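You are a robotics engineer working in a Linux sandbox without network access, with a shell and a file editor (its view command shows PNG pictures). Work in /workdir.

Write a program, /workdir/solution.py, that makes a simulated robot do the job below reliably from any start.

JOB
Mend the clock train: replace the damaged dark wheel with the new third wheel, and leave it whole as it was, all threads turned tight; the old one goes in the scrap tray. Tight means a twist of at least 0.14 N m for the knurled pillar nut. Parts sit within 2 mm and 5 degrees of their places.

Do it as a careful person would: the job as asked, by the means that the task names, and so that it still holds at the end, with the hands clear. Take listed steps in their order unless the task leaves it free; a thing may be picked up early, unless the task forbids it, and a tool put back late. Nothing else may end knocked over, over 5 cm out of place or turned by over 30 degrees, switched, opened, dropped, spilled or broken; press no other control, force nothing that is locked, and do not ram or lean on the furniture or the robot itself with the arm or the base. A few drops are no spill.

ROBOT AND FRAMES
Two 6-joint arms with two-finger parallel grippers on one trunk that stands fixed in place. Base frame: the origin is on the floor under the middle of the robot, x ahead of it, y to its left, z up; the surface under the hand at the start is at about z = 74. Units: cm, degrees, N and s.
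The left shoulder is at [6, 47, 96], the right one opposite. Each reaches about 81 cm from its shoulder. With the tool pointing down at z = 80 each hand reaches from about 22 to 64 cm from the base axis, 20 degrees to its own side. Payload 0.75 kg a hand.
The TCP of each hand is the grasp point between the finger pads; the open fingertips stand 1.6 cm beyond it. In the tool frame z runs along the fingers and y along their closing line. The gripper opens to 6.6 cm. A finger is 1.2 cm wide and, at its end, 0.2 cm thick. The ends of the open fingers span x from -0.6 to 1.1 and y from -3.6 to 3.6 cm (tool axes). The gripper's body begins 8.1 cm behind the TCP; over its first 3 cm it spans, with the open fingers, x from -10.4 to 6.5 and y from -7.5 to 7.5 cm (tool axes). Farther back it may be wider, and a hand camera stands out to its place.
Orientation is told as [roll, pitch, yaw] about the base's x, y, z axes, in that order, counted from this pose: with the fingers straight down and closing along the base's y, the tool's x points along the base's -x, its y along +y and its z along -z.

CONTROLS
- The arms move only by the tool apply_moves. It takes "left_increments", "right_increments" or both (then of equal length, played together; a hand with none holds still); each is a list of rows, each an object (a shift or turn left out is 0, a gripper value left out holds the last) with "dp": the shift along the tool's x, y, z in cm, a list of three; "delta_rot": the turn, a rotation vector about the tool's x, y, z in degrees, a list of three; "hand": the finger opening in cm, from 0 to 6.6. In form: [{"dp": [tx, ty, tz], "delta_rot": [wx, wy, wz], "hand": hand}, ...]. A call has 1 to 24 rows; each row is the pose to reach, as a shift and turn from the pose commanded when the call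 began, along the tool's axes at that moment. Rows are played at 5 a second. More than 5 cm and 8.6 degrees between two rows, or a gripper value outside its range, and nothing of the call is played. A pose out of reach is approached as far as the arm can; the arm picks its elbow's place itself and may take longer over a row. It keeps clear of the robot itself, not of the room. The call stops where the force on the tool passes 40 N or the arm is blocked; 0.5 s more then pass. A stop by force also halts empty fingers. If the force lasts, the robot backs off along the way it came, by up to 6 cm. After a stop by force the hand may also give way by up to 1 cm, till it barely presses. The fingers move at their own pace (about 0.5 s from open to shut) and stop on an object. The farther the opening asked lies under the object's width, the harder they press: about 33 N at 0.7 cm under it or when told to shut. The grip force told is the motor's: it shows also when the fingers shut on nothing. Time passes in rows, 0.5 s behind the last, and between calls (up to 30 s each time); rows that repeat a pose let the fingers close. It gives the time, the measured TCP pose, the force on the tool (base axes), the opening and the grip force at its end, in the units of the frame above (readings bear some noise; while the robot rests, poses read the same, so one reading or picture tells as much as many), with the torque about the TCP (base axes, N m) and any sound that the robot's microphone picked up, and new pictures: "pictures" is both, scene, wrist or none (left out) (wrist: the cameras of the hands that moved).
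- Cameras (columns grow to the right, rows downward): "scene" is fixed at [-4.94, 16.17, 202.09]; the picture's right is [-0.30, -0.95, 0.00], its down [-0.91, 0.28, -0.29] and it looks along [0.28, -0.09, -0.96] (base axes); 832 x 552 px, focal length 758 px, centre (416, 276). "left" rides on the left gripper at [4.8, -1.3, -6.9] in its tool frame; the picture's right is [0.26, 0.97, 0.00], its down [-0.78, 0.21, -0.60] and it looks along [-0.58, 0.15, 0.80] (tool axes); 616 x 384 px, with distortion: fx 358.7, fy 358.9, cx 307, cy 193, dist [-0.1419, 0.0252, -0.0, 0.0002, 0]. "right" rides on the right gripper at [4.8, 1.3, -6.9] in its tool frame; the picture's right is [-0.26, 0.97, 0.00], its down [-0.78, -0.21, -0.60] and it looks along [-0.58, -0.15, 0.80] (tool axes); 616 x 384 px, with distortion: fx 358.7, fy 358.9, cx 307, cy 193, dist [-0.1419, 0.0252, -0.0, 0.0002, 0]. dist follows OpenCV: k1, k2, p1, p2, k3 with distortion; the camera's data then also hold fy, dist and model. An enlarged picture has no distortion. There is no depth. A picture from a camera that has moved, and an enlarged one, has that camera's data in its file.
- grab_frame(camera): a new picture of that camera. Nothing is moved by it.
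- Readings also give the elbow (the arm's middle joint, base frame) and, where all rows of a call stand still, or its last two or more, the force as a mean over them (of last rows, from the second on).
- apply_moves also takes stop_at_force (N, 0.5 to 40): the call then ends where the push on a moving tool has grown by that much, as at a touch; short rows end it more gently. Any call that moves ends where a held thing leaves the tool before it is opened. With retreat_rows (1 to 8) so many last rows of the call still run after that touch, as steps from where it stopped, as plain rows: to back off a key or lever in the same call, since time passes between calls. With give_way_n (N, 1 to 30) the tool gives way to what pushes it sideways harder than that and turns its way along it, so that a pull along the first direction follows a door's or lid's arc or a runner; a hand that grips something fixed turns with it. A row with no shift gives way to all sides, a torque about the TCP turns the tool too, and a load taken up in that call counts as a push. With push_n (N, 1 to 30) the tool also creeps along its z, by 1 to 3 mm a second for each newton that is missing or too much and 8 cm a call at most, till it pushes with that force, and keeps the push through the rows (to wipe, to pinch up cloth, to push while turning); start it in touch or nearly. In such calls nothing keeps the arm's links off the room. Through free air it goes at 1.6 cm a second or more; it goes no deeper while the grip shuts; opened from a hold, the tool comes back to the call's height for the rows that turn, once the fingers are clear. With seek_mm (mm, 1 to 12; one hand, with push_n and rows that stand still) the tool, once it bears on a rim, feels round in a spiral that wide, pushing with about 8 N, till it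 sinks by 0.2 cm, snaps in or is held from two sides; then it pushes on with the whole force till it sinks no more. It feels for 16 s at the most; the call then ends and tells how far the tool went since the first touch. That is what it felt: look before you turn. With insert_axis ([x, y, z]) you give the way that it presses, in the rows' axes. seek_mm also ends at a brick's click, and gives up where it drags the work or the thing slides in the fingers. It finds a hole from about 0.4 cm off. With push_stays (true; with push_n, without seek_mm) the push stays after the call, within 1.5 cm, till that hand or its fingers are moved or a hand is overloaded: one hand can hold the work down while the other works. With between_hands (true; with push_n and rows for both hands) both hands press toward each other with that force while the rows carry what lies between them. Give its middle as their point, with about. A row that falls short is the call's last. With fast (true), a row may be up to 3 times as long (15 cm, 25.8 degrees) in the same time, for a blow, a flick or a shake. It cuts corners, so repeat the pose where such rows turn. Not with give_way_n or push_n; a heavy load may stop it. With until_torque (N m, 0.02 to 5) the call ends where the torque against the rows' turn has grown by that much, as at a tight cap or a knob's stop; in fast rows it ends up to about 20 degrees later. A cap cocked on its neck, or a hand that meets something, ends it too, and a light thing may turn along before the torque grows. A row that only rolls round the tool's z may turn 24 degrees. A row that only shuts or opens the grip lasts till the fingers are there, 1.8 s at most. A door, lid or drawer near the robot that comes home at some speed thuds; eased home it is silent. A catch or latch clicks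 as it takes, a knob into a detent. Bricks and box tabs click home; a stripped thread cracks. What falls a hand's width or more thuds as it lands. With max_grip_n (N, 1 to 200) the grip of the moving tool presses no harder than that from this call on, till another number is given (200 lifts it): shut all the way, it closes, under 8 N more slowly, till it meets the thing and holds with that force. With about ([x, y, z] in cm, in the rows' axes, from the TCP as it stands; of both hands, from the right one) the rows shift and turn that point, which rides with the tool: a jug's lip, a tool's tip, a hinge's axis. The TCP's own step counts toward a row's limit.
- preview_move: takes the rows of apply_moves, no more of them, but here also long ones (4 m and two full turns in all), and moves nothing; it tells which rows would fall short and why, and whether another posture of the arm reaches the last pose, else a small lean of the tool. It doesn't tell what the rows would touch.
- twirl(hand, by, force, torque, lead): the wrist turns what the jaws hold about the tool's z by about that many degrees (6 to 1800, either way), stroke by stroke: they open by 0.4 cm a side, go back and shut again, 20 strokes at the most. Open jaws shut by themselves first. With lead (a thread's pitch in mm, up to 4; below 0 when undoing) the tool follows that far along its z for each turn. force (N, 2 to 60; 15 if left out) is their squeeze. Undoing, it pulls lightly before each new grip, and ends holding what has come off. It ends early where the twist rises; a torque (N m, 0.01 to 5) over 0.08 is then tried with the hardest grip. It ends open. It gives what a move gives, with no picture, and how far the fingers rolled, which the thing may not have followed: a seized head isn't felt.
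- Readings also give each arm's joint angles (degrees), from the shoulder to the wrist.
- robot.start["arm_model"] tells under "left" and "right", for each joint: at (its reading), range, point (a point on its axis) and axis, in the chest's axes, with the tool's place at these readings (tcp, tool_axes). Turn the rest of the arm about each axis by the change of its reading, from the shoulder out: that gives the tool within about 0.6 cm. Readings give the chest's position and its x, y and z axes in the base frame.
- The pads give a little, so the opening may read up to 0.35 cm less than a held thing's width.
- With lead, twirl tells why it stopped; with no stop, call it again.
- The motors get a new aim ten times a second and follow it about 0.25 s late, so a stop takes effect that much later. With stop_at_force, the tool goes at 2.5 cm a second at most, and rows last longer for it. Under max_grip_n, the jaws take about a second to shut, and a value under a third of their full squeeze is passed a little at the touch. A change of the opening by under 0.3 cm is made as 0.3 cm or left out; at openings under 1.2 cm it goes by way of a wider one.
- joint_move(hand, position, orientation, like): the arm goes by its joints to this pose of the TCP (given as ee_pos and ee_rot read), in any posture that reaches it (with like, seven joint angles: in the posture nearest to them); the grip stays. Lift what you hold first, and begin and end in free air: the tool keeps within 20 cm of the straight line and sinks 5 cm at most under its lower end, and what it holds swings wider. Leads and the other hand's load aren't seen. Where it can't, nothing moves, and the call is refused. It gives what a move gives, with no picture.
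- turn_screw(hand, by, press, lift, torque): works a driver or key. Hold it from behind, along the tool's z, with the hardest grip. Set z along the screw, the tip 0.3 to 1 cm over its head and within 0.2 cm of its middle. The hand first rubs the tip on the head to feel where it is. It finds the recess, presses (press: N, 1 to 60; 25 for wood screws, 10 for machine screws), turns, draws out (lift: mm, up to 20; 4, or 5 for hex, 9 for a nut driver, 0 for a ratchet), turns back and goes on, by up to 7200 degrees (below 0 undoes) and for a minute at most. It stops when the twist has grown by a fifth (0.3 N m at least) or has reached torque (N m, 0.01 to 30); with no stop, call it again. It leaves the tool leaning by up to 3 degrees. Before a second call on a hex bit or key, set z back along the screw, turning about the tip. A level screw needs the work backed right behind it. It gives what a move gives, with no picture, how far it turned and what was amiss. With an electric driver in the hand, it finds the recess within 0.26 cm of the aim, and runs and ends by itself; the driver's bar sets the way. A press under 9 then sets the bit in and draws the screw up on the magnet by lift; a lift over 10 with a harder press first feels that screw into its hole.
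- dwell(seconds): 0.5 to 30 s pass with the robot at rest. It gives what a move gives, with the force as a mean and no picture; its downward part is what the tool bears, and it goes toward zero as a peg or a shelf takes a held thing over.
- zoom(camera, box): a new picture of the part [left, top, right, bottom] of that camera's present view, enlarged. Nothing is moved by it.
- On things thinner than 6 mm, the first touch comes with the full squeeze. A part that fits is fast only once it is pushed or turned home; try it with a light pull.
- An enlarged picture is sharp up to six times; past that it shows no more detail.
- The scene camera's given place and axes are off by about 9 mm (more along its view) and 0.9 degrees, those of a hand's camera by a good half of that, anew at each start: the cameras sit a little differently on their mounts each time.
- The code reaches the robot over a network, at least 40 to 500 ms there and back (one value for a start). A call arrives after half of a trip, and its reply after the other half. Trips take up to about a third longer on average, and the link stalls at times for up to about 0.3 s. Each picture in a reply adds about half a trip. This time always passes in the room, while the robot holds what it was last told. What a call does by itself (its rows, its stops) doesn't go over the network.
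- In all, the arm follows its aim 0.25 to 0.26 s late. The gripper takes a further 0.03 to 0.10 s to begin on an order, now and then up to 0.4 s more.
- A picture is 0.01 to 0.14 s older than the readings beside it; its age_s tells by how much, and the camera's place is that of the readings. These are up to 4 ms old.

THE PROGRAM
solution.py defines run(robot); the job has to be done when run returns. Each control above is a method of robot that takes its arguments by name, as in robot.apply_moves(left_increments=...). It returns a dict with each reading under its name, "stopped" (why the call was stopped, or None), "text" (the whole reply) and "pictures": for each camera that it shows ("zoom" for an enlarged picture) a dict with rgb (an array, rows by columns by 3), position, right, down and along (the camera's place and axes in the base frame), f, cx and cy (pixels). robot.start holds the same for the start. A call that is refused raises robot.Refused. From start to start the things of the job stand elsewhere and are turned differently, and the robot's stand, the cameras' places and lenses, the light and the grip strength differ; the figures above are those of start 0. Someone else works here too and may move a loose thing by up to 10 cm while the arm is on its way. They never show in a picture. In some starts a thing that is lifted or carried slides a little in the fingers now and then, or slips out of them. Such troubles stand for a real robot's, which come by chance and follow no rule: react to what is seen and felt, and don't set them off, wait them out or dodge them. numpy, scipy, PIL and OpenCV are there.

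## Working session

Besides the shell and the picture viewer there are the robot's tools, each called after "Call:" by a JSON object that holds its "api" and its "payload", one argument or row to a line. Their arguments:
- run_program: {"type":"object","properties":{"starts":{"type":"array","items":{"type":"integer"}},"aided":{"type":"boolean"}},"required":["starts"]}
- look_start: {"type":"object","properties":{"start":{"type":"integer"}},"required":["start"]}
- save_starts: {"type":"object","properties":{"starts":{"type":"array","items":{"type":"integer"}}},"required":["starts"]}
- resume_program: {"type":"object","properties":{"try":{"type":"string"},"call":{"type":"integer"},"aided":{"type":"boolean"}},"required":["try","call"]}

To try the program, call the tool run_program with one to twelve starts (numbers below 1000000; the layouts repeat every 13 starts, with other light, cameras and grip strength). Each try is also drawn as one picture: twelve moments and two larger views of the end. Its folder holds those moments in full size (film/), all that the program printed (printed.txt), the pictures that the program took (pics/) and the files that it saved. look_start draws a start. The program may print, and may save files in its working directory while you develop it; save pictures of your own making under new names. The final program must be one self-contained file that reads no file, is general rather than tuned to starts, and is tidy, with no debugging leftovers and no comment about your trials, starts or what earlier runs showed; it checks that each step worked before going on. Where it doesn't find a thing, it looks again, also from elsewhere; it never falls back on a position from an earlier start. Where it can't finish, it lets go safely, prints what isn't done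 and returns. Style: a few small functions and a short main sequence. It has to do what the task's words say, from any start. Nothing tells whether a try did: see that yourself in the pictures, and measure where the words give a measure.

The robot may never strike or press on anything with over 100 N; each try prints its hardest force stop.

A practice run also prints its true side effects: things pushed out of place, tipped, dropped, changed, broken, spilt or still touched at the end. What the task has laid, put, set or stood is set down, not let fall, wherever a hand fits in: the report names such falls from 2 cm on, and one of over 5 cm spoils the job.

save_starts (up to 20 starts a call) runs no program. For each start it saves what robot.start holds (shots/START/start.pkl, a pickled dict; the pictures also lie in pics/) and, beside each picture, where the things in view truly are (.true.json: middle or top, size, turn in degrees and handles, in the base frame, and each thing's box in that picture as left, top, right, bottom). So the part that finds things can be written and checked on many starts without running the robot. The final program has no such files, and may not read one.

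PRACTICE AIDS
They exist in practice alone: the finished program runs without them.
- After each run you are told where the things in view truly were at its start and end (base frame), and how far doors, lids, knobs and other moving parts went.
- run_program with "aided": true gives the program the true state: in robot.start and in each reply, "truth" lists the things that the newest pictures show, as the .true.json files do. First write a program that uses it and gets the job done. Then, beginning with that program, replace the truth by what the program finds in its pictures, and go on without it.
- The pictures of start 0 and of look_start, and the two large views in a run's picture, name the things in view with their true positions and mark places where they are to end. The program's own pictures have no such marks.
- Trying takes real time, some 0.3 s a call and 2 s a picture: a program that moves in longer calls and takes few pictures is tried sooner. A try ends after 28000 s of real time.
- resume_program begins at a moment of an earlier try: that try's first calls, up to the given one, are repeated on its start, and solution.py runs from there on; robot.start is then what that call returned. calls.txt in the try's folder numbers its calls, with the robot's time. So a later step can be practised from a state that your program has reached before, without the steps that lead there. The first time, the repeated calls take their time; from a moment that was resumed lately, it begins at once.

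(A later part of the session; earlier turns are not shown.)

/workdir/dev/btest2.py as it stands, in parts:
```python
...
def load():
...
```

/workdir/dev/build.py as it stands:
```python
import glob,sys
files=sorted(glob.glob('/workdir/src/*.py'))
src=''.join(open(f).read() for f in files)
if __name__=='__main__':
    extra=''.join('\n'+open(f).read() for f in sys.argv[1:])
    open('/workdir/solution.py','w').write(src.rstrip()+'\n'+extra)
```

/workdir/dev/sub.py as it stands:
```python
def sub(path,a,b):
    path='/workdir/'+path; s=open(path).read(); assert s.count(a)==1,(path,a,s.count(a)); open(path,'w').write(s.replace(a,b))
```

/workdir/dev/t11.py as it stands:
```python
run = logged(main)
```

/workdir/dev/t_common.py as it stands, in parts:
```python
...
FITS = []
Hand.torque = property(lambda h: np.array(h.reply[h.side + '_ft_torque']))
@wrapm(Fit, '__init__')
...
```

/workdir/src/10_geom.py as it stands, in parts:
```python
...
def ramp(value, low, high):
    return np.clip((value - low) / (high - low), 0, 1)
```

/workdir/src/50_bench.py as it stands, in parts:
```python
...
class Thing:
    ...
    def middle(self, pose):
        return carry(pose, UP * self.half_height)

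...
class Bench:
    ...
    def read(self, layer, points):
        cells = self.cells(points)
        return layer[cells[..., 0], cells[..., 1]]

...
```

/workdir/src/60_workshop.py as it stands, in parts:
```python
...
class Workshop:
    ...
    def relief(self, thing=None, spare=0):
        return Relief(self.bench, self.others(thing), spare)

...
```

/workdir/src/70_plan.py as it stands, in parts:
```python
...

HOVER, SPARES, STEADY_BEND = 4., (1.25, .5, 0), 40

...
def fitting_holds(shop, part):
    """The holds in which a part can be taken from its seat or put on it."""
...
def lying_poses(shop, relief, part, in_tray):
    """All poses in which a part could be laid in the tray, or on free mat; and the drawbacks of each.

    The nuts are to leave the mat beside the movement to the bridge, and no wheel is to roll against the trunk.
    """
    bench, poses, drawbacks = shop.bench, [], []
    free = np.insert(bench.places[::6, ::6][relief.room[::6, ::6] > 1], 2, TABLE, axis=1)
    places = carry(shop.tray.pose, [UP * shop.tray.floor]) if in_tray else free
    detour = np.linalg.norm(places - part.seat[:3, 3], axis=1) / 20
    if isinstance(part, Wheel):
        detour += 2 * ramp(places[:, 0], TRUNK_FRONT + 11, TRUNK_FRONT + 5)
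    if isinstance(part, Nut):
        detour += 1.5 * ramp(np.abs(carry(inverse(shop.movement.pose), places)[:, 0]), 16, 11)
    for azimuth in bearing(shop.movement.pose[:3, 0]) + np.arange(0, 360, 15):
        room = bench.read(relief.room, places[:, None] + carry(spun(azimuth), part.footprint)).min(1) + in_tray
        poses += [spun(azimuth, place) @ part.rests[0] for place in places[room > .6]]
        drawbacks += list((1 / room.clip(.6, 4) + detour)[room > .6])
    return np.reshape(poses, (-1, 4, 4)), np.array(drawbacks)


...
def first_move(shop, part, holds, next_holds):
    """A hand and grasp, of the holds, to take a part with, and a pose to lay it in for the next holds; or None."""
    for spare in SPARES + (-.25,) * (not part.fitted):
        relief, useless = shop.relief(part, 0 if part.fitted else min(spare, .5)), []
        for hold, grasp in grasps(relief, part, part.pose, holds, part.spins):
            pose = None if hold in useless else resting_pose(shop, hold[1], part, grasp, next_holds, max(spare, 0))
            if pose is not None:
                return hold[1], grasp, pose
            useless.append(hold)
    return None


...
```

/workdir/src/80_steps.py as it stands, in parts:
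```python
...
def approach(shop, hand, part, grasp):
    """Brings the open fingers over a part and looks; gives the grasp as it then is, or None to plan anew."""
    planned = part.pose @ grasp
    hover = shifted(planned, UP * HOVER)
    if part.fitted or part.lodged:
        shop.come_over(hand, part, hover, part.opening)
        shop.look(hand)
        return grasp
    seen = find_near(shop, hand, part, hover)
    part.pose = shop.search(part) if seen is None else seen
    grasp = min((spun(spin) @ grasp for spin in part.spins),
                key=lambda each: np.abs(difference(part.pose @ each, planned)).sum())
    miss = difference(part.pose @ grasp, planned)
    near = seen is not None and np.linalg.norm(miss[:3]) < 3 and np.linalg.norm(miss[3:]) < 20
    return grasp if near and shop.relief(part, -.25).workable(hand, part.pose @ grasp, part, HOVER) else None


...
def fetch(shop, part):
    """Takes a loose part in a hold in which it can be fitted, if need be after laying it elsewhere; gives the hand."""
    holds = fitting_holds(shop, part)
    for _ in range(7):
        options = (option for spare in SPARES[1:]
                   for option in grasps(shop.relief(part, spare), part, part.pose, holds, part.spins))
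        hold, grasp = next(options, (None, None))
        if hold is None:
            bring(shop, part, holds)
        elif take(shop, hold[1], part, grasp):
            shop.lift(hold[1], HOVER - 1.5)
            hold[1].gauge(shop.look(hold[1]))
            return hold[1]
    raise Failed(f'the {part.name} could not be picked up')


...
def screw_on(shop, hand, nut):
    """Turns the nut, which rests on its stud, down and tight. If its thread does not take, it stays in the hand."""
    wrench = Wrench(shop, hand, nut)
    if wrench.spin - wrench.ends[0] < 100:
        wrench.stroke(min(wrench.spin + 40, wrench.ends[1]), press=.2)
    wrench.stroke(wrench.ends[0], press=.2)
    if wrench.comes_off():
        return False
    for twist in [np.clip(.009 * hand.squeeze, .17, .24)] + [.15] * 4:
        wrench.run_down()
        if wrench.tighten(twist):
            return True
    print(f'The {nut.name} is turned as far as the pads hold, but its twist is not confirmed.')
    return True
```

```bash
cd /workdir; grep -c "sight" runs/068_start*/log.txt; grep -h -B3 -A2 "force on the tool\|40 N\|passed" runs/068_start183/log.txt | cut -c1-200 | head -12; grep -n squeeze src/*.py | cut -c1-140; ls runs/063_start221/pics | grep png | wc -l;  ls runs/063_start221/pics | grep png | tr '\n' ' ' | cut -c1-2500
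```

```text
runs/068_start183/log.txt:5
runs/068_start188/log.txt:5
runs/068_start189/log.txt:5
runs/068_start191/log.txt:5
runs/068_start192/log.txt:5
runs/068_start197/log.txt:5
   stroke t 231.4 undone -0.02 J3 64 [0.04 0.14 0.05] [-0.08 -0.    0.03] F [1.  2.9 1.4] Tz -0.07 2.07 19.9 0.00>0.00
  settle True [ 0.12  0.06 -0.03] [ 0.25 -0.11 -0.07] dt 0.8
   stroke t 236.3 undone 0.11 J3 64 [-0.13 -0.01  0.03] [-0.14  0.01  0.03] F [-1.4 -2.6  0.2] Tz -0.06 2.11 19.6 -0.02>-0.01
   >> stops so far: 1, the hardest at 40 N | stopped in row 1 (right hand): the force on the tool passed its limit at 40 N (the readings are from after the stop)
   >> stops so far: 1, the hardest at 40 N
   stay [0. 0. 0.] dt 0.9 F [ 2.1  1.4 -1.6]
  settle False [ 2.42 -0.2  -0.31] [ 1.8  -2.42 -2.34] dt 3.8
   START OVER [1.96 1.43 0.31] 3.33
   >> stops so far: 1, the hardest at 40 N
   >> stops so far: 1, the hardest at 40 N
  sight k7 r t 246.2 True [ 0.1   0.06  0.01 -0.25  0.32 -0.  ] sup 0.74 n 270 sd [0.02 0.03 0.02]
   >> stops so far: 1, the hardest at 40 N
src/40_hand.py:92:        self.gap, self.squeeze, self.force = value['finger_gap'], value['grasp_force'], np.array(value['wrist_force'])
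src/80_steps.py:440:    for twist in [np.clip(.009 * hand.squeeze, .17, .24)] + [.15] * 4:
156
000_left.png 000_right.png 000_scene.png 005_scene.png 006_scene.png 007_zoom.png 008_scene.png 009_zoom.png 010_scene.png 012_left.png 016_right.png 020_scene.png 021_zoom.png 024_left.png 062_left.png 064_left.png 072_left.png 076_right.png 116_right.png 118_right.png 128_right.png 130_right.png 140_right.png 142_right.png 151_right.png 155_scene.png 156_zoom.png 159_right.png 161_right.png 169_right.png 171_right.png 181_right.png 185_scene.png 186_zoom.png 189_right.png 191_right.png 200_right.png 202_right.png 212_right.png 215_scene.png 216_zoom.png 217_zoom.png 218_scene.png 219_zoom.png 221_left.png 228_left.png 230_left.png 239_left.png 242_left.png 250_left.png 252_left.png 254_left.png 257_left.png 268_left.png 285_scene.png 286_zoom.png 289_right.png 301_scene.png 302_zoom.png 303_zoom.png 304_zoom.png 305_zoom.png 306_scene.png 307_zoom.png 308_scene.png 309_zoom.png 313_right.png 319_right.png 322_right.png 330_right.png 332_right.png 339_right.png 341_right.png 351_right.png 353_right.png 359_right.png 361_right.png 371_right.png 373_right.png 379_right.png 381_right.png 390_right.png 393_right.png 399_right.png 401_right.png 410_right.png 412_right.png 419_right.png 421_right.png 430_right.png 432_right.png 438_right.png 440_right.png 450_right.png 455_scene.png 456_zoom.png 457_zoom.png 458_zoom.png 459_zoom.png 460_scene.png 461_zoom.png 462_scene.png 463_zoom.png 466_right.png 468_right.png 474_right.png 476_right.png 485_right.png 487_right.png 494_right.png 496_right.png 505_right.png 507_right.png 514_right.png 516_right.png 526_right.png 528_right.png 534_right.png 536_right.png 545_right.png 547_right.png 554_right.png 556_right.png 565_right.png 567_right.png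 573_right.png 575_right.png 583_right.png 589_scene.png 590_zoom.png 591_zoom.png 592_zoom.png 593_zoom.png 594_scene.png 595_zoom.png 596_scene.png 597_zoom.png 600_right.png 606_right.png 608_right.png 610_right.png 613_right.png 627_scene.png 628_zoom.png 631_right.png 638_right.png 640_right.png 643_right.png 662_right.png 669_right.png 671_right.png 674_right.png 714_left.png 723_left.png 725_left.png 728_left.png 
```

View /workdir/runs/063_start221/film.png

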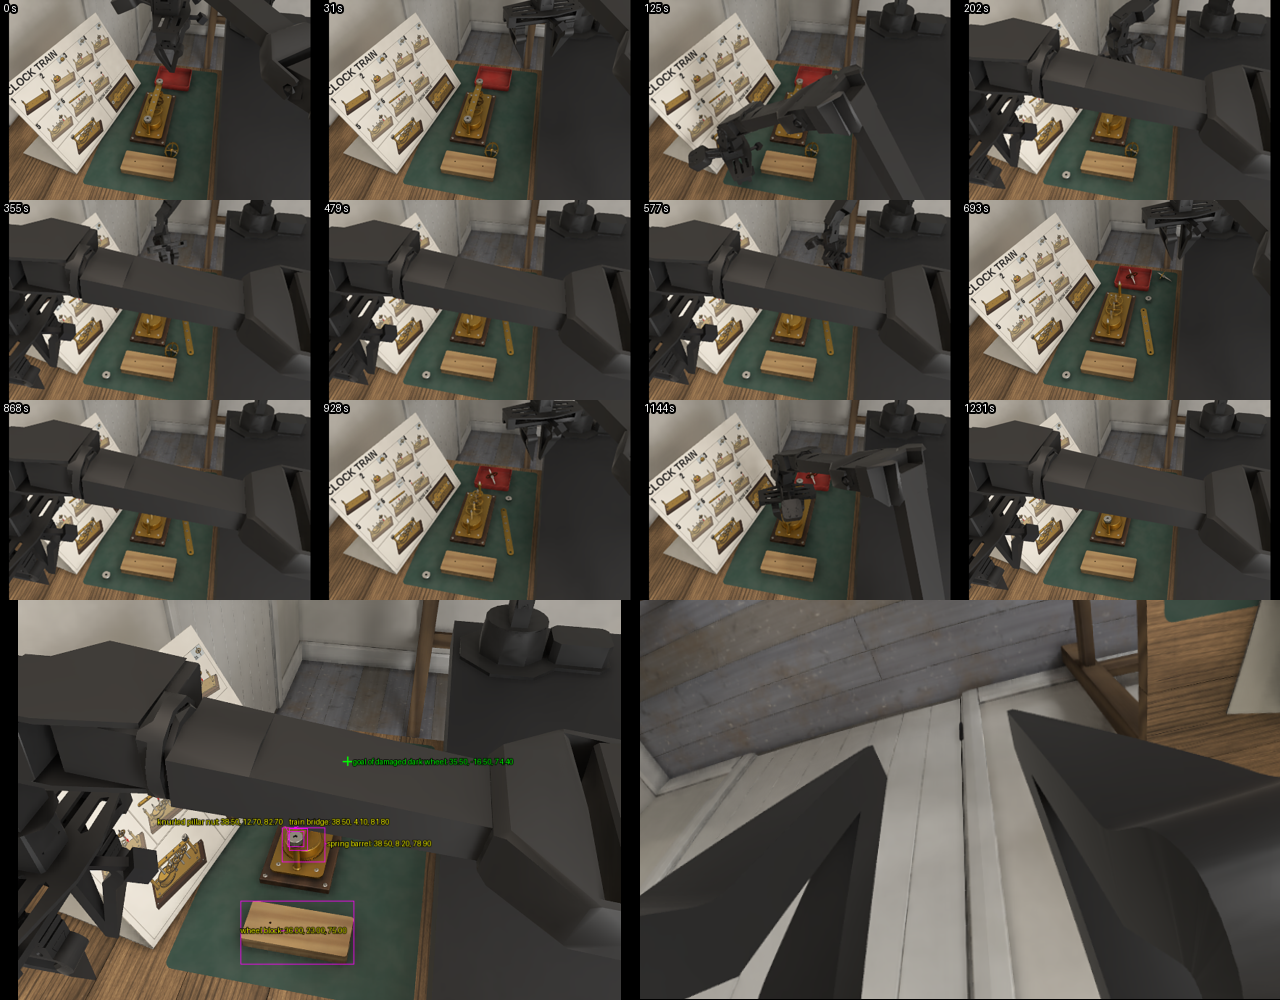

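```bash
cd /workdir && python3 -c "
from PIL import Image, ImageDraw
import glob,json,numpy as np
ns=['313','319','322','330','332','339','341','351','353','359','361','371','554','556','565','567','573','575','583','600']
out=Image.new('RGB',(1600,1000))
for i,n in enumerate(ns):
    im=Image.open(f'runs/063_start221/pics/{n}_right.png').convert('RGB').resize((400,200)) if 0 else Image.open(f'runs/063_start221/pics/{n}_right.png').convert('RGB').resize((320,200))
    j=json.load(open(f'runs/063_start221/pics/{n}_right.json'))
    ImageDraw.Draw(im).text((4,4),n+' '+str(np.round(j.get('position',[0]),1))+str(np.round(j.get('along',[0]),2)),fill=(255,255,0))
    out.paste(im,(320*(i%5),200*(i//5)))
out.crop((0,0,1600,800)).save('/tmp/a.png')"
```

```text
(no output)
```

View /tmp/a.png

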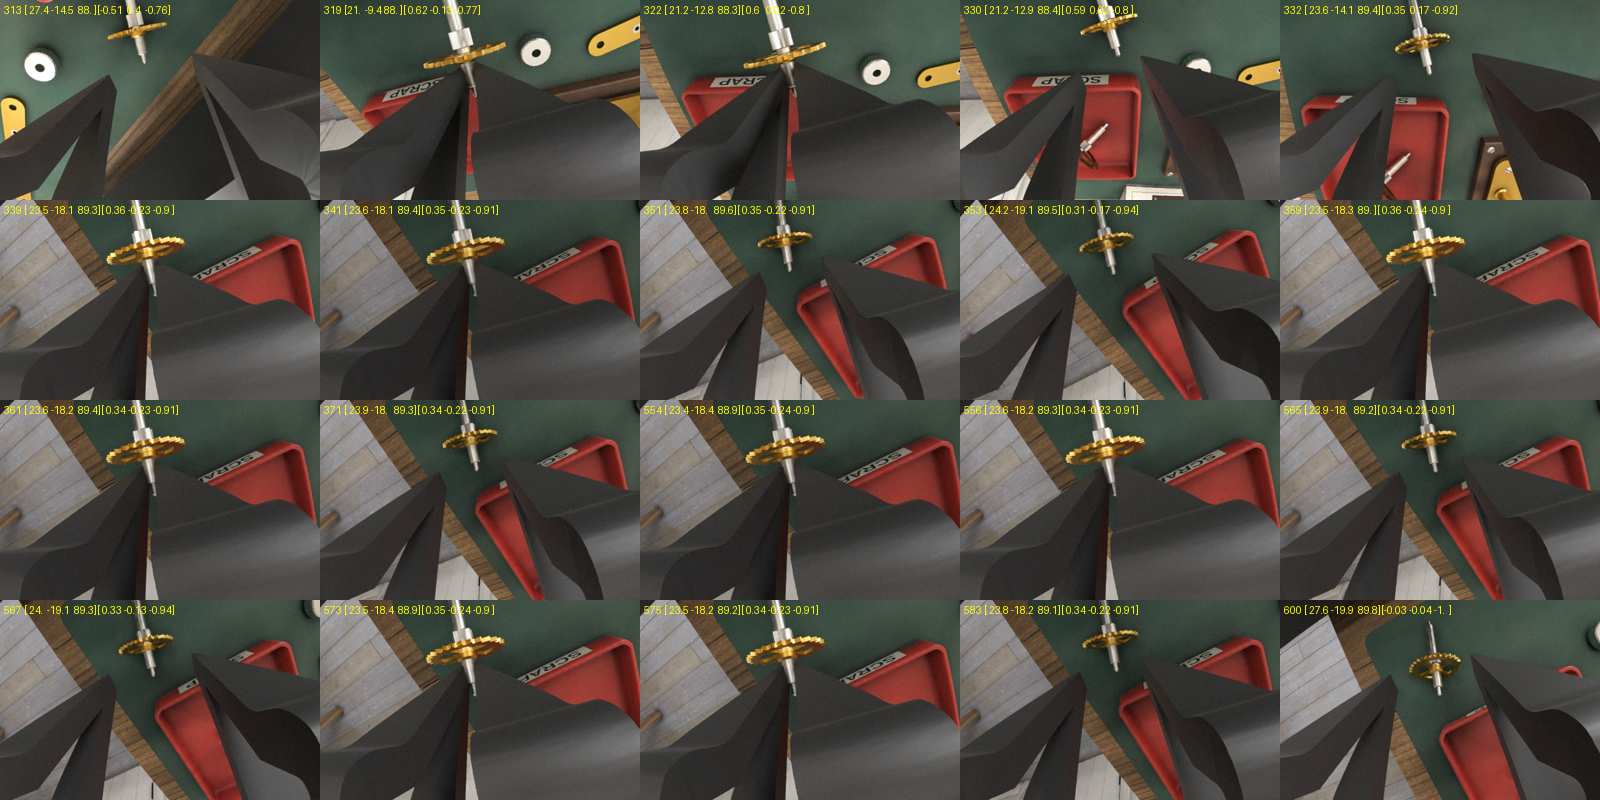

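```bash
cd /workdir && python3 - <<'EOF'
exec(open('/workdir/dev/sub.py').read())
sub('src/80_steps.py', '''    holds = fitting_holds(shop, part)
    for _ in range(7):
        options = (option for spare in SPARES[1:]
''', '''    holds = fitting_holds(shop, part)
    for count in range(7):
        options = (option for spare in SPARES[1:] + (NO_MARGIN,) * (count > 0)
''')
sub('src/80_steps.py', "for twist in [np.clip(.009 * hand.squeeze, .17, .24)] + [.15] * 4:", "for twist in [.24] + [.15] * 4:")
sub('src/80_steps.py', '''    """Turns the nut, which rests on its stud, down and tight. If its thread does not take, it stays in the hand."""
''', '''    """Turns the nut, which rests on its stud, down and tight. If its thread does not take, it stays in the hand.

    Where the pads slip before the full twist, the nut has to withstand the least twist that counts as tight.
    """
''')
sub('src/40_hand.py', "self.gap, self.squeeze, self.force = value['finger_gap'], value['grasp_force'], np.array(value['wrist_force'])", "self.gap, self.force = value['finger_gap'], np.array(value['wrist_force'])")
sub('src/70_plan.py', "HOVER, SPARES, STEADY_BEND = 4., (1.25, .5, 0), 40", "HOVER, SPARES, NO_MARGIN, STEADY_BEND = 4., (1.25, .5, 0), -.25, 40")
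import re
for f in ('60_workshop', '70_plan', '80_steps'):
    p = f'/workdir/src/{f}.py'; s = open(p).read()
    s2 = s.replace('relief(part, -.25)', 'relief(part, NO_MARGIN)').replace('SPARES + (-.25,)', 'SPARES + (NO_MARGIN,)')
    open(p, 'w').write(s2)
EOF
grep -n "\-\.25" src/*.py | cut -c1-150; grep -n squeeze dev/t_common.py dev/t11.py dev/fake.py | cut -c1-80; sed -i "s/^Hand.torque = /Hand.squeeze = property(lambda h: h.reply[h.side + '_grasp_force'])\nHand.torque = /" dev/t_common.py; awk 'length>120 {print FILENAME": "FNR}' src/*.py
```

```text
src/30_shapes.py:48:                            for values in ([-2.3, -1.07, -.25], [2.2, 1.42, .75], [3, 1.33, .15]))
src/30_shapes.py:58:        tip = [(x, y, 1.6) for x in (-.25, .75) for y in (0, .15)]
src/40_hand.py:78:        self.lag = np.array([[-.29, -1.9, -1.05, -.1, -.08, -.25], [.29, -.45, -.12, .1, .08, .25]])
src/70_plan.py:6:HOVER, SPARES, NO_MARGIN, STEADY_BEND = 4., (1.25, .5, 0), -.25, 40
src/80_steps.py:107:    sink(hand, pose @ grasp, np.r_[.7, .15:-.9:-.25])
src/80_steps.py:115:    if sink(hand, touch, np.r_[1.2:-1.3:-.25], 4):
src/80_steps.py:128:    sink(hand, shifted(touch, way), np.r_[1.2:-.6:-.25])
src/80_steps.py:209:        sink(hand, end, np.r_[.7, .15:-.9:-.25])
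src/80_steps.py:247:    sink(hand, line_up(shop, hand, seat, .05), np.arange(hand.part.entry + .2, -.25, -.22), 4)
dev/t_common.py:73:    print(tag, 't', h.robot.last['time'], carry(h.pose, P) - 
dev/t_common.py:85:    finally: print('   stroke t', h.robot.last['time'], 'undo
```

```bash
cd /workdir && cat src/60_workshop.py
```

```text
# ---------------------------------------------------------------- finding things and moving about

class Workshop:
    """Both hands, the things on the table, and the ways to look and to move. One hand works at a time."""
    SEARCH_PLACES = [(x, y) for x in (32, 54) for y in (-24, 0, 24)]
    STRAY_PLACES = [(x, y) for x in (25, 42, 59) for y in (-32, -16, 0, 16, 32)]

    def __init__(self, robot):
        self.robot, self.busy, self.parts = robot, None, []
        self.eye, self.camera_fix, self.gains = robot.start['pictures']['scene']['position'], np.eye(4), np.ones(3)
        self.hands = [Hand(robot, side) for side in ('right', 'left')]
        self.movement, self.tray = Movement(), Tray()

    def survey(self):
        """Finds the movement, the tray and the free mat, and lets each hand learn where it truly is."""
        for hand in self.hands:
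            hand.jump(hand.home)
        view = self.overview()
        self.gains = view.balance()
        self.bench = Bench(view, spun(90, (*np.mean(self.SEARCH_PLACES, 0), TABLE)))
        seen = self.search(self.movement)
        self.movement.pose = spun(bearing(seen[:3, 0]), (*seen[:2, 3], TABLE))
        self.camera_fix = self.movement.pose @ inverse(seen)
        self.tray.pose = self.search(self.tray)
        view = self.overview()
        self.bench, self.first_picture = Bench(view.without(*self.others()), self.movement.pose), view.rgb
        self.hands = [hand for hand in self.hands[::-1] if self.calibrate(hand)]
        if not self.hands:
            raise Failed('no hand camera shows the movement')

    def viewpoints(self, hand, target):
        """The poses from which a hand's camera sees a point from afar."""
        point = hand.mount[:3, 3] + 28 * hand.mount[:3, :3] @ unit([0, -.1, 1])
        poses = [tool_pose(target, bearing(target - hand.chain.shoulder) + yaw, lean, point)
                 for lean in (-8, 4, 16) for yaw in (-15, 15, -40, 40)]
        relief = self.relief()
        return [pose for pose in poses if relief.allows(hand, pose, FULL_GAP, 5, 25)]

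    def calibrate(self, hand):
        """Looks at the movement, if need be from several places; tells whether it was made out."""
        for pose in self.viewpoints(hand, carry(self.movement.pose, UP * 4))[:4]:
            self.travel(hand, pose)
            view = hand.picture()
            hand.gains = hand.gains * view.balance()
            if hand.find_mount(view) and hand.sight(view, self.movement.bulk):
                self.check_direction(view)
                return True
        return False

    def check_direction(self, view):
        """Turns the movement's frame round if the bridge's jewels lie the other way."""
        rings = np.vstack([circle(.3, NUT_SEAT, x) for x in ARBORS.values()])
        self.movement.pose = max((self.movement.pose @ spun(half) for half in (0, 180)),
                                 key=lambda pose: view.share(carry(pose, rings), 'no brass'))

    def loose_parts(self):
        return [part for part in self.parts if not part.fitted and all(hand.part is not part for hand in self.hands)]

    def others(self, thing=None):
        """The shapes of all that stands on the table, but for one thing and what the hands hold."""
        self.movement.fitted = {part.key for part in self.parts if part.fitted} if self.parts else self.movement.fitted
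        things = [self.movement, self.tray] + self.loose_parts()
        shapes = [each.bulk for each in things if each is not thing and each.pose is not None]
        if thing in self.parts and thing.fitted:
            shapes[0] = movement_shape(self.movement.fitted - {thing.key}).moved(self.movement.pose)
        return shapes

    def relief(self, thing=None, spare=0):
        return Relief(self.bench, self.others(thing), spare)

    def scene_view(self, reply):
        view = View(next(iter(reply['pictures'].values())), self.gains)
        view.pose = self.camera_fix @ view.pose
        return view

    def clear_view(self):
        """Parks the hands. An arm that would then hide much of the table from the scene camera swings inward."""
        table = lattice((24, -30, TABLE), (62, 30, TABLE), 3)
        for hand in self.hands:
            inward = -UP * np.sign(hand.home[1, 3])
            poses = [swung(hand.home, hand.chain.shoulder, inward * yaw) for yaw in (0, 35, 50, 65)]
            best = np.argmin(np.array([hand.hides(pose, self.eye, table) for pose in poses]) + [0, .2, .22, .24])
            if best:
                if np.linalg.norm((hand.pose - poses[best])[:3, 3]) > 5:
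                    self.park()
                    self.busy = hand
                    hand.follow([hand.joints_for(poses[best])])
                return
        self.park()

    def overview(self):
        self.clear_view()
        return self.scene_view(self.robot.grab_frame(camera='scene'))

    def close_up(self, overview, place, radius=14):
        self.clear_view()
        size = np.array(overview.valid.shape[::-1])
        half = np.minimum(size / size[1] * radius * overview.f / np.linalg.norm(place - overview.pose[:3, 3]), size / 2)
        middle = np.clip(overview.project(place), half, size - half)
        box = np.r_[middle - half, middle + half].astype(int).tolist()
        return self.scene_view(self.robot.zoom(camera='scene', box=box))

    def hand_view(self, place):
        """A picture of a place on the table from the nearest hand that gets to see it, or None."""
        for hand in sorted(self.hands, key=lambda hand: abs(hand.home[1, 3] - place[1])):
            for pose in self.viewpoints(hand, np.r_[place[:2], TABLE]):
                self.travel(hand, pose, FULL_GAP)
                return hand.unhidden(hand.picture())
        return None

    def masked(self, view, thing):
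        """A view less the things that could be taken for the given one."""
        solids = [solid for shape in self.others(thing) for solid in shape.solids if solid[0] not in ('wood', 'red')]
        return view.without(Shape(solids)) if solids else view

    def spot(self, view, thing, place, reach):
        """The pose of a thing that a view shows within reach of a place, or None."""
        spread = [1, 1, 1.2, 1, 1, 6] if thing is self.movement else [.8, .8, .6, *thing.wobble]
        view = self.masked(view, thing)
        fit = locate(view, thing.shape, thing.guesses(place), reach, spread)
        enough = fit.support > .5 and fit.count * max(fit.support + .3, 1) > thing.least_edges
        pose = thing.borne_out(view, fit.pose) if enough else None
        if pose is None or thing is self.movement:
            return pose
        return self.grounded(thing, pose, thing.middle(pose) - view.pose[:3, 3])

    def grounded(self, thing, pose, way):
        """The pose slid along a line till the thing rests on the table, in the tray or, if it fell, on a block."""
        place = thing.middle(pose)
        in_tray = thing is not self.tray and self.tray.holds(place)
        ground = TABLE + (self.tray.floor if in_tray else thing.astray * self.bench.read(self.bench.tops, place))
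        return shifted(pose, way * (ground - carry(pose, thing.feet)[:, 2].min()) / way[2])

    def outlooks(self, thing):
        """The scene camera's view, then the hands' from place to place; each with its places and a closer look.

        What was found before is sought round its last place and more widely; what has gone astray, only where the
        scene has changed.
        """
        overview = self.overview()
        last = [] if thing.pose is None else [thing.middle(thing.pose)[:2]]
        if thing.astray:
            change = np.abs(cv2.blur(np.log((overview.rgb + 20) / (self.first_picture + 20)), (3, 3))).max(2)
            overview.valid *= cv2.dilate(np.uint8(change > .25), np.ones((19, 19), np.uint8))
        yield overview, last + self.STRAY_PLACES if last else self.SEARCH_PLACES, lambda at: self.close_up(overview, at)
        for place in last + self.SEARCH_PLACES:
            view = self.hand_view(place)
            if view:
                yield view, [place], lambda near: self.hand_view(near) or view

    def search(self, thing):
        """Looks for a thing all over the table, and gives its pose."""
        for view, places, closer in self.outlooks(thing):
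            guesses, tried = [pose for place in places for poses in thing.guesses(place) for pose in poses], []
            for pose in candidates(self.masked(view, thing), thing.shape, guesses, 13 if places[1:] else 17):
                place = thing.middle(pose)
                if len(tried) <= min(len(places), 6) and all(np.linalg.norm(place - other) > 3 for other in tried):
                    tried.append(place)
                    found = self.spot(closer(place), thing, place, 3)
                    if found is not None:
                        return found
        raise Failed(f'the {thing.name} is nowhere to be seen')

    def search_movement(self, wheel):
        """Looks from several sides for a wheel that lies among the others; gives its pose, or None."""
        views = [self.close_up(self.overview(), wheel.middle(wheel.seat))]
        for hand in self.hands:
            for pose in self.viewpoints(hand, wheel.middle(wheel.seat))[2:4]:
                self.travel(hand, pose, FULL_GAP)
                views.append(hand.unhidden(self.look(hand)))
        views = [view.without(*(part.bulk for part in self.loose_parts() if part is not wheel)) for view in views]
        pose, clarity = wheel.lodged_pose(views, carry(self.movement.pose, lattice((-13, -7.5, 1), (13, 7.5, 9), .3)))
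        return pose if clarity > (.55 if wheel.standing_pose(views)[1] > .65 else .3) else None

    def review(self, things):
        """Finds things anew, in case they were moved. One that does not show keeps its last place."""
        view = self.overview()
        for thing in things:
            place = thing.middle(thing.pose)
            seen = self.spot(self.close_up(view, place), thing, place, 4)
            with contextlib.suppress(Failed):
                thing.pose = self.search(thing) if seen is None else seen

    def look(self, hand):
        """A picture of a hand's camera; the hand's place is corrected by what it shows of the movement."""
        view = hand.picture()
        hand.sight(view, self.others()[0])
        return view

    def raised(self, hand, pose, height):
        """The pose lifted till fingers and load are at a height, and drawn in as far as the arm's length demands."""
        pose = shifted(pose, UP * max(0, height - carry(pose, hand.lowest_points()).min(0)[2]))
        for _ in range(12):
            joints = hand.joints_for(pose)
            if joints is not None and joints[2] > 14:
                break
            pose = shifted(pose, .6 * unit((hand.chain.shoulder - pose[:3, 3]) * [1, 1, 0]))
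        return pose

    def lift(self, hand, by):
        hand.line(self.raised(hand, shifted(hand.pose, UP * by), TABLE), speed=1.5)

    def travel(self, hand, goal, gap=None):
        """Takes a hand to a pose: up, over whatever lies between, and down. To a near one it may go straight."""
        if self.busy is not hand:
            self.park()
        self.busy, relief = hand, self.relief()
        for height in [TABLE] * int(np.linalg.norm((goal - hand.pose)[:3, 3]) < 4) + [86, 91, 97, 103]:
            first, second = (self.raised(hand, pose, height) for pose in (hand.pose, goal))
            up, top = hand.straight(hand.pose, first, hand.joints), hand.joints_for(second)
            down = None if top is None else hand.straight(second, goal, top)
            if up and down and relief.passable(hand, up[-1], top):
                return hand.follow(up + [top] + down, gap=gap)
        raise Failed(f'the {hand.side} hand finds no free way')

    def come_over(self, hand, part, goal, gap=None):
        """Takes a hand over a part's seat. Leaning there, its camera sees little, so it first looks from behind."""
        back = shifted(goal, goal[:3, 2] * [-1, -1, 0] * part.look_back + UP)
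        if not part.lodged and np.linalg.norm((back - goal)[:2, 3]) > 3 and self.relief().allows(hand, back, hand.gap):
            self.travel(hand, back, gap)
            self.look(hand)
        self.travel(hand, goal, gap)

    def park(self):
        """Takes the hand that is at work out of the way."""
        if self.busy:
            self.travel(self.busy, self.busy.home)
            self.busy = None
```

```bash
cd /workdir && python3 - <<'EOF'
exec(open('/workdir/dev/sub.py').read())
sub('src/70_plan.py', '''    The nuts are to leave the mat beside the movement to the bridge, and no wheel is to roll against the trunk.
''', '''    No part is to go back to where it lay, no wheel is to roll against the trunk, and the nuts are to leave the
    mat beside the movement to the bridge.
''')
sub('src/70_plan.py', '''    detour = np.linalg.norm(places - part.seat[:3, 3], axis=1) / 20
''', '''    detour = np.linalg.norm(places - part.seat[:3, 3], axis=1) / 20
    detour += ramp(np.linalg.norm((places - part.middle(part.pose))[:, :2], axis=1), 4, 2)
''')
EOF
grep -n -A3 "^def ramp" src/*.py; cat dev/f13.sh; bash dev/f13.sh 2>&1 | cut -c1-230 | tail -30
```

```text
src/10_geom.py:108:def ramp(value, low, high):
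src/10_geom.py-109-    return np.clip((value - low) / (high - low), 0, 1)
src/10_geom.py-110-
cd /workdir; python3 dev/fake.py 0 1 2 3 4 5 6 > /tmp/f1.txt 2>&1 & python3 dev/fake.py 7 8 9 10 11 12 > /tmp/f2.txt 2>&1; wait; cat /tmp/f1.txt /tmp/f2.txt | cut -c1-230
0 sim 646 calls 277 cpu 14 l85(-24,-11,-157) r91(16,-12,148) l29(1,-11,0) <esc 0.50 48,26 az90> l33(-23,10,141) -38 <new 1.25 48,17 az120> l60 l34 l33 r108 l108
1 sim 610 calls 259 cpu 13 l85(-17,10,-144) r90(16,10,-166) l29(1,-11,0) <esc 0.50 50,-19 az-75> r31(22,10,-86) -36 r33 r32 l33 r108 l108
2 sim 791 calls 358 cpu 12 r172(-2,-13,-34) r84(17,-15,-136) r24(4,-15,15) <esc 0.50 27,-18 az45> r28(22,-14,39) -37 <new 1.25 48,6 az-120> r67 r31 r33 r103 r192
3 sim 748 calls 338 cpu 12 r157(-4,-13,-40) r85(16,9,-168) r24(10,-14,-0) <esc 0.50 24,-19 az45> r29(24,-13,-0) -36 r32 r31 r33 r102 r199
4 sim 615 calls 261 cpu 14 l84(-16,9,-131) r89(17,-9,-152) l29(11,-12,-0) <esc 0.50 33,-19 az105> l32(24,-7,135) -39 l31 r33 l34 r108 l108
5 sim 605 calls 259 cpu 15 l86(-18,10,-150) r90(10,-11,-174) l29(-4,-11,-0) <esc 0.50 24,-25 az-1> r30(17,-14,-5) -37 l31 r31 r33 r103 l108
6 sim 605 calls 258 cpu 14 l85(-19,11,-159) r90(17,10,-168) r23(-4,-12,-0) <esc 0.50 48,-4 az-90> r32(8,9,-141) -36 r33 r33 r34 r103 l108
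7 sim 715 calls 304 cpu 12 r144(13,-10,-68) r84(20,-10,-150) r25(10,-15,-0) <esc 0.50 26,-22 az45> r29(24,-12,-0) -37 r38 r31 r33 r102 r172
8 sim 739 calls 316 cpu 12 r143(-10,-12,-54) r84(3,-12,-152) r23(-1,-17,-0) <esc 0.50 28,-13 az45> r28(14,-14,-0) -37 <new 1.25 44,-4 az-165> r63 r32 r33 r102 r172
9 sim 742 calls 315 cpu 13 r158(15,-9,-65) r85(20,-10,-168) r24(-1,-16,-0) <esc 0.50 28,-13 az45> r28(14,-14,-0) -37 r41 r32 r33 r103 r182
10 sim 783 calls 356 cpu 13 r173(-3,-13,-36) r84(17,-14,-139) r24(4,-16,-0) <esc 0.50 26,-16 az45> r28(22,-13,-0) -37 <new 1.25 36,-8 az105> r58 r31 r33 r103 r191
11 sim 624 calls 263 cpu 18 l85(-5,-12,-146) r91(17,9,178) l34(-11,-11,-165) <esc 0.50 30,-6 az-60> r30(10,-11,-71) -36 l36 r32 l37 r108 l108
12 sim 633 calls 274 cpu 15 l85(-21,10,-144) r91(22,9,133) l28(1,-11,-0) <esc 0.50 30,16 az60> l32(-12,-9,111) -36 <new 1.25 26,28 az-0> l53 l32 l33 r108 l108
```

```bash
cd /workdir && python3 dev/build.py && cp solution.py keep/final_069.py && diff keep/final_063.py solution.py | grep -c '^>' && awk 'length>120' solution.py | wc -l; python3 - <<'EOF'
import ast,re,collections
s=open('/workdir/solution.py').read(); t=ast.parse(s)
names=set()
for n in ast.walk(t):
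    if isinstance(n,(ast.FunctionDef,ast.ClassDef)): names.add(n.name)
    if isinstance(n,ast.Name) and isinstance(n.ctx,ast.Store): names.add(n.id)
    if isinstance(n,ast.Attribute) and isinstance(n.ctx,ast.Store): names.add(n.attr)
c=collections.Counter(re.findall(r'\w+',s)); print([n for n in names if c[n]<2]); print(re.findall(r'open\(|pickle|truth|start \d|TODO',s))
EOF
```

```text
16
0
['__add__']
[]
```

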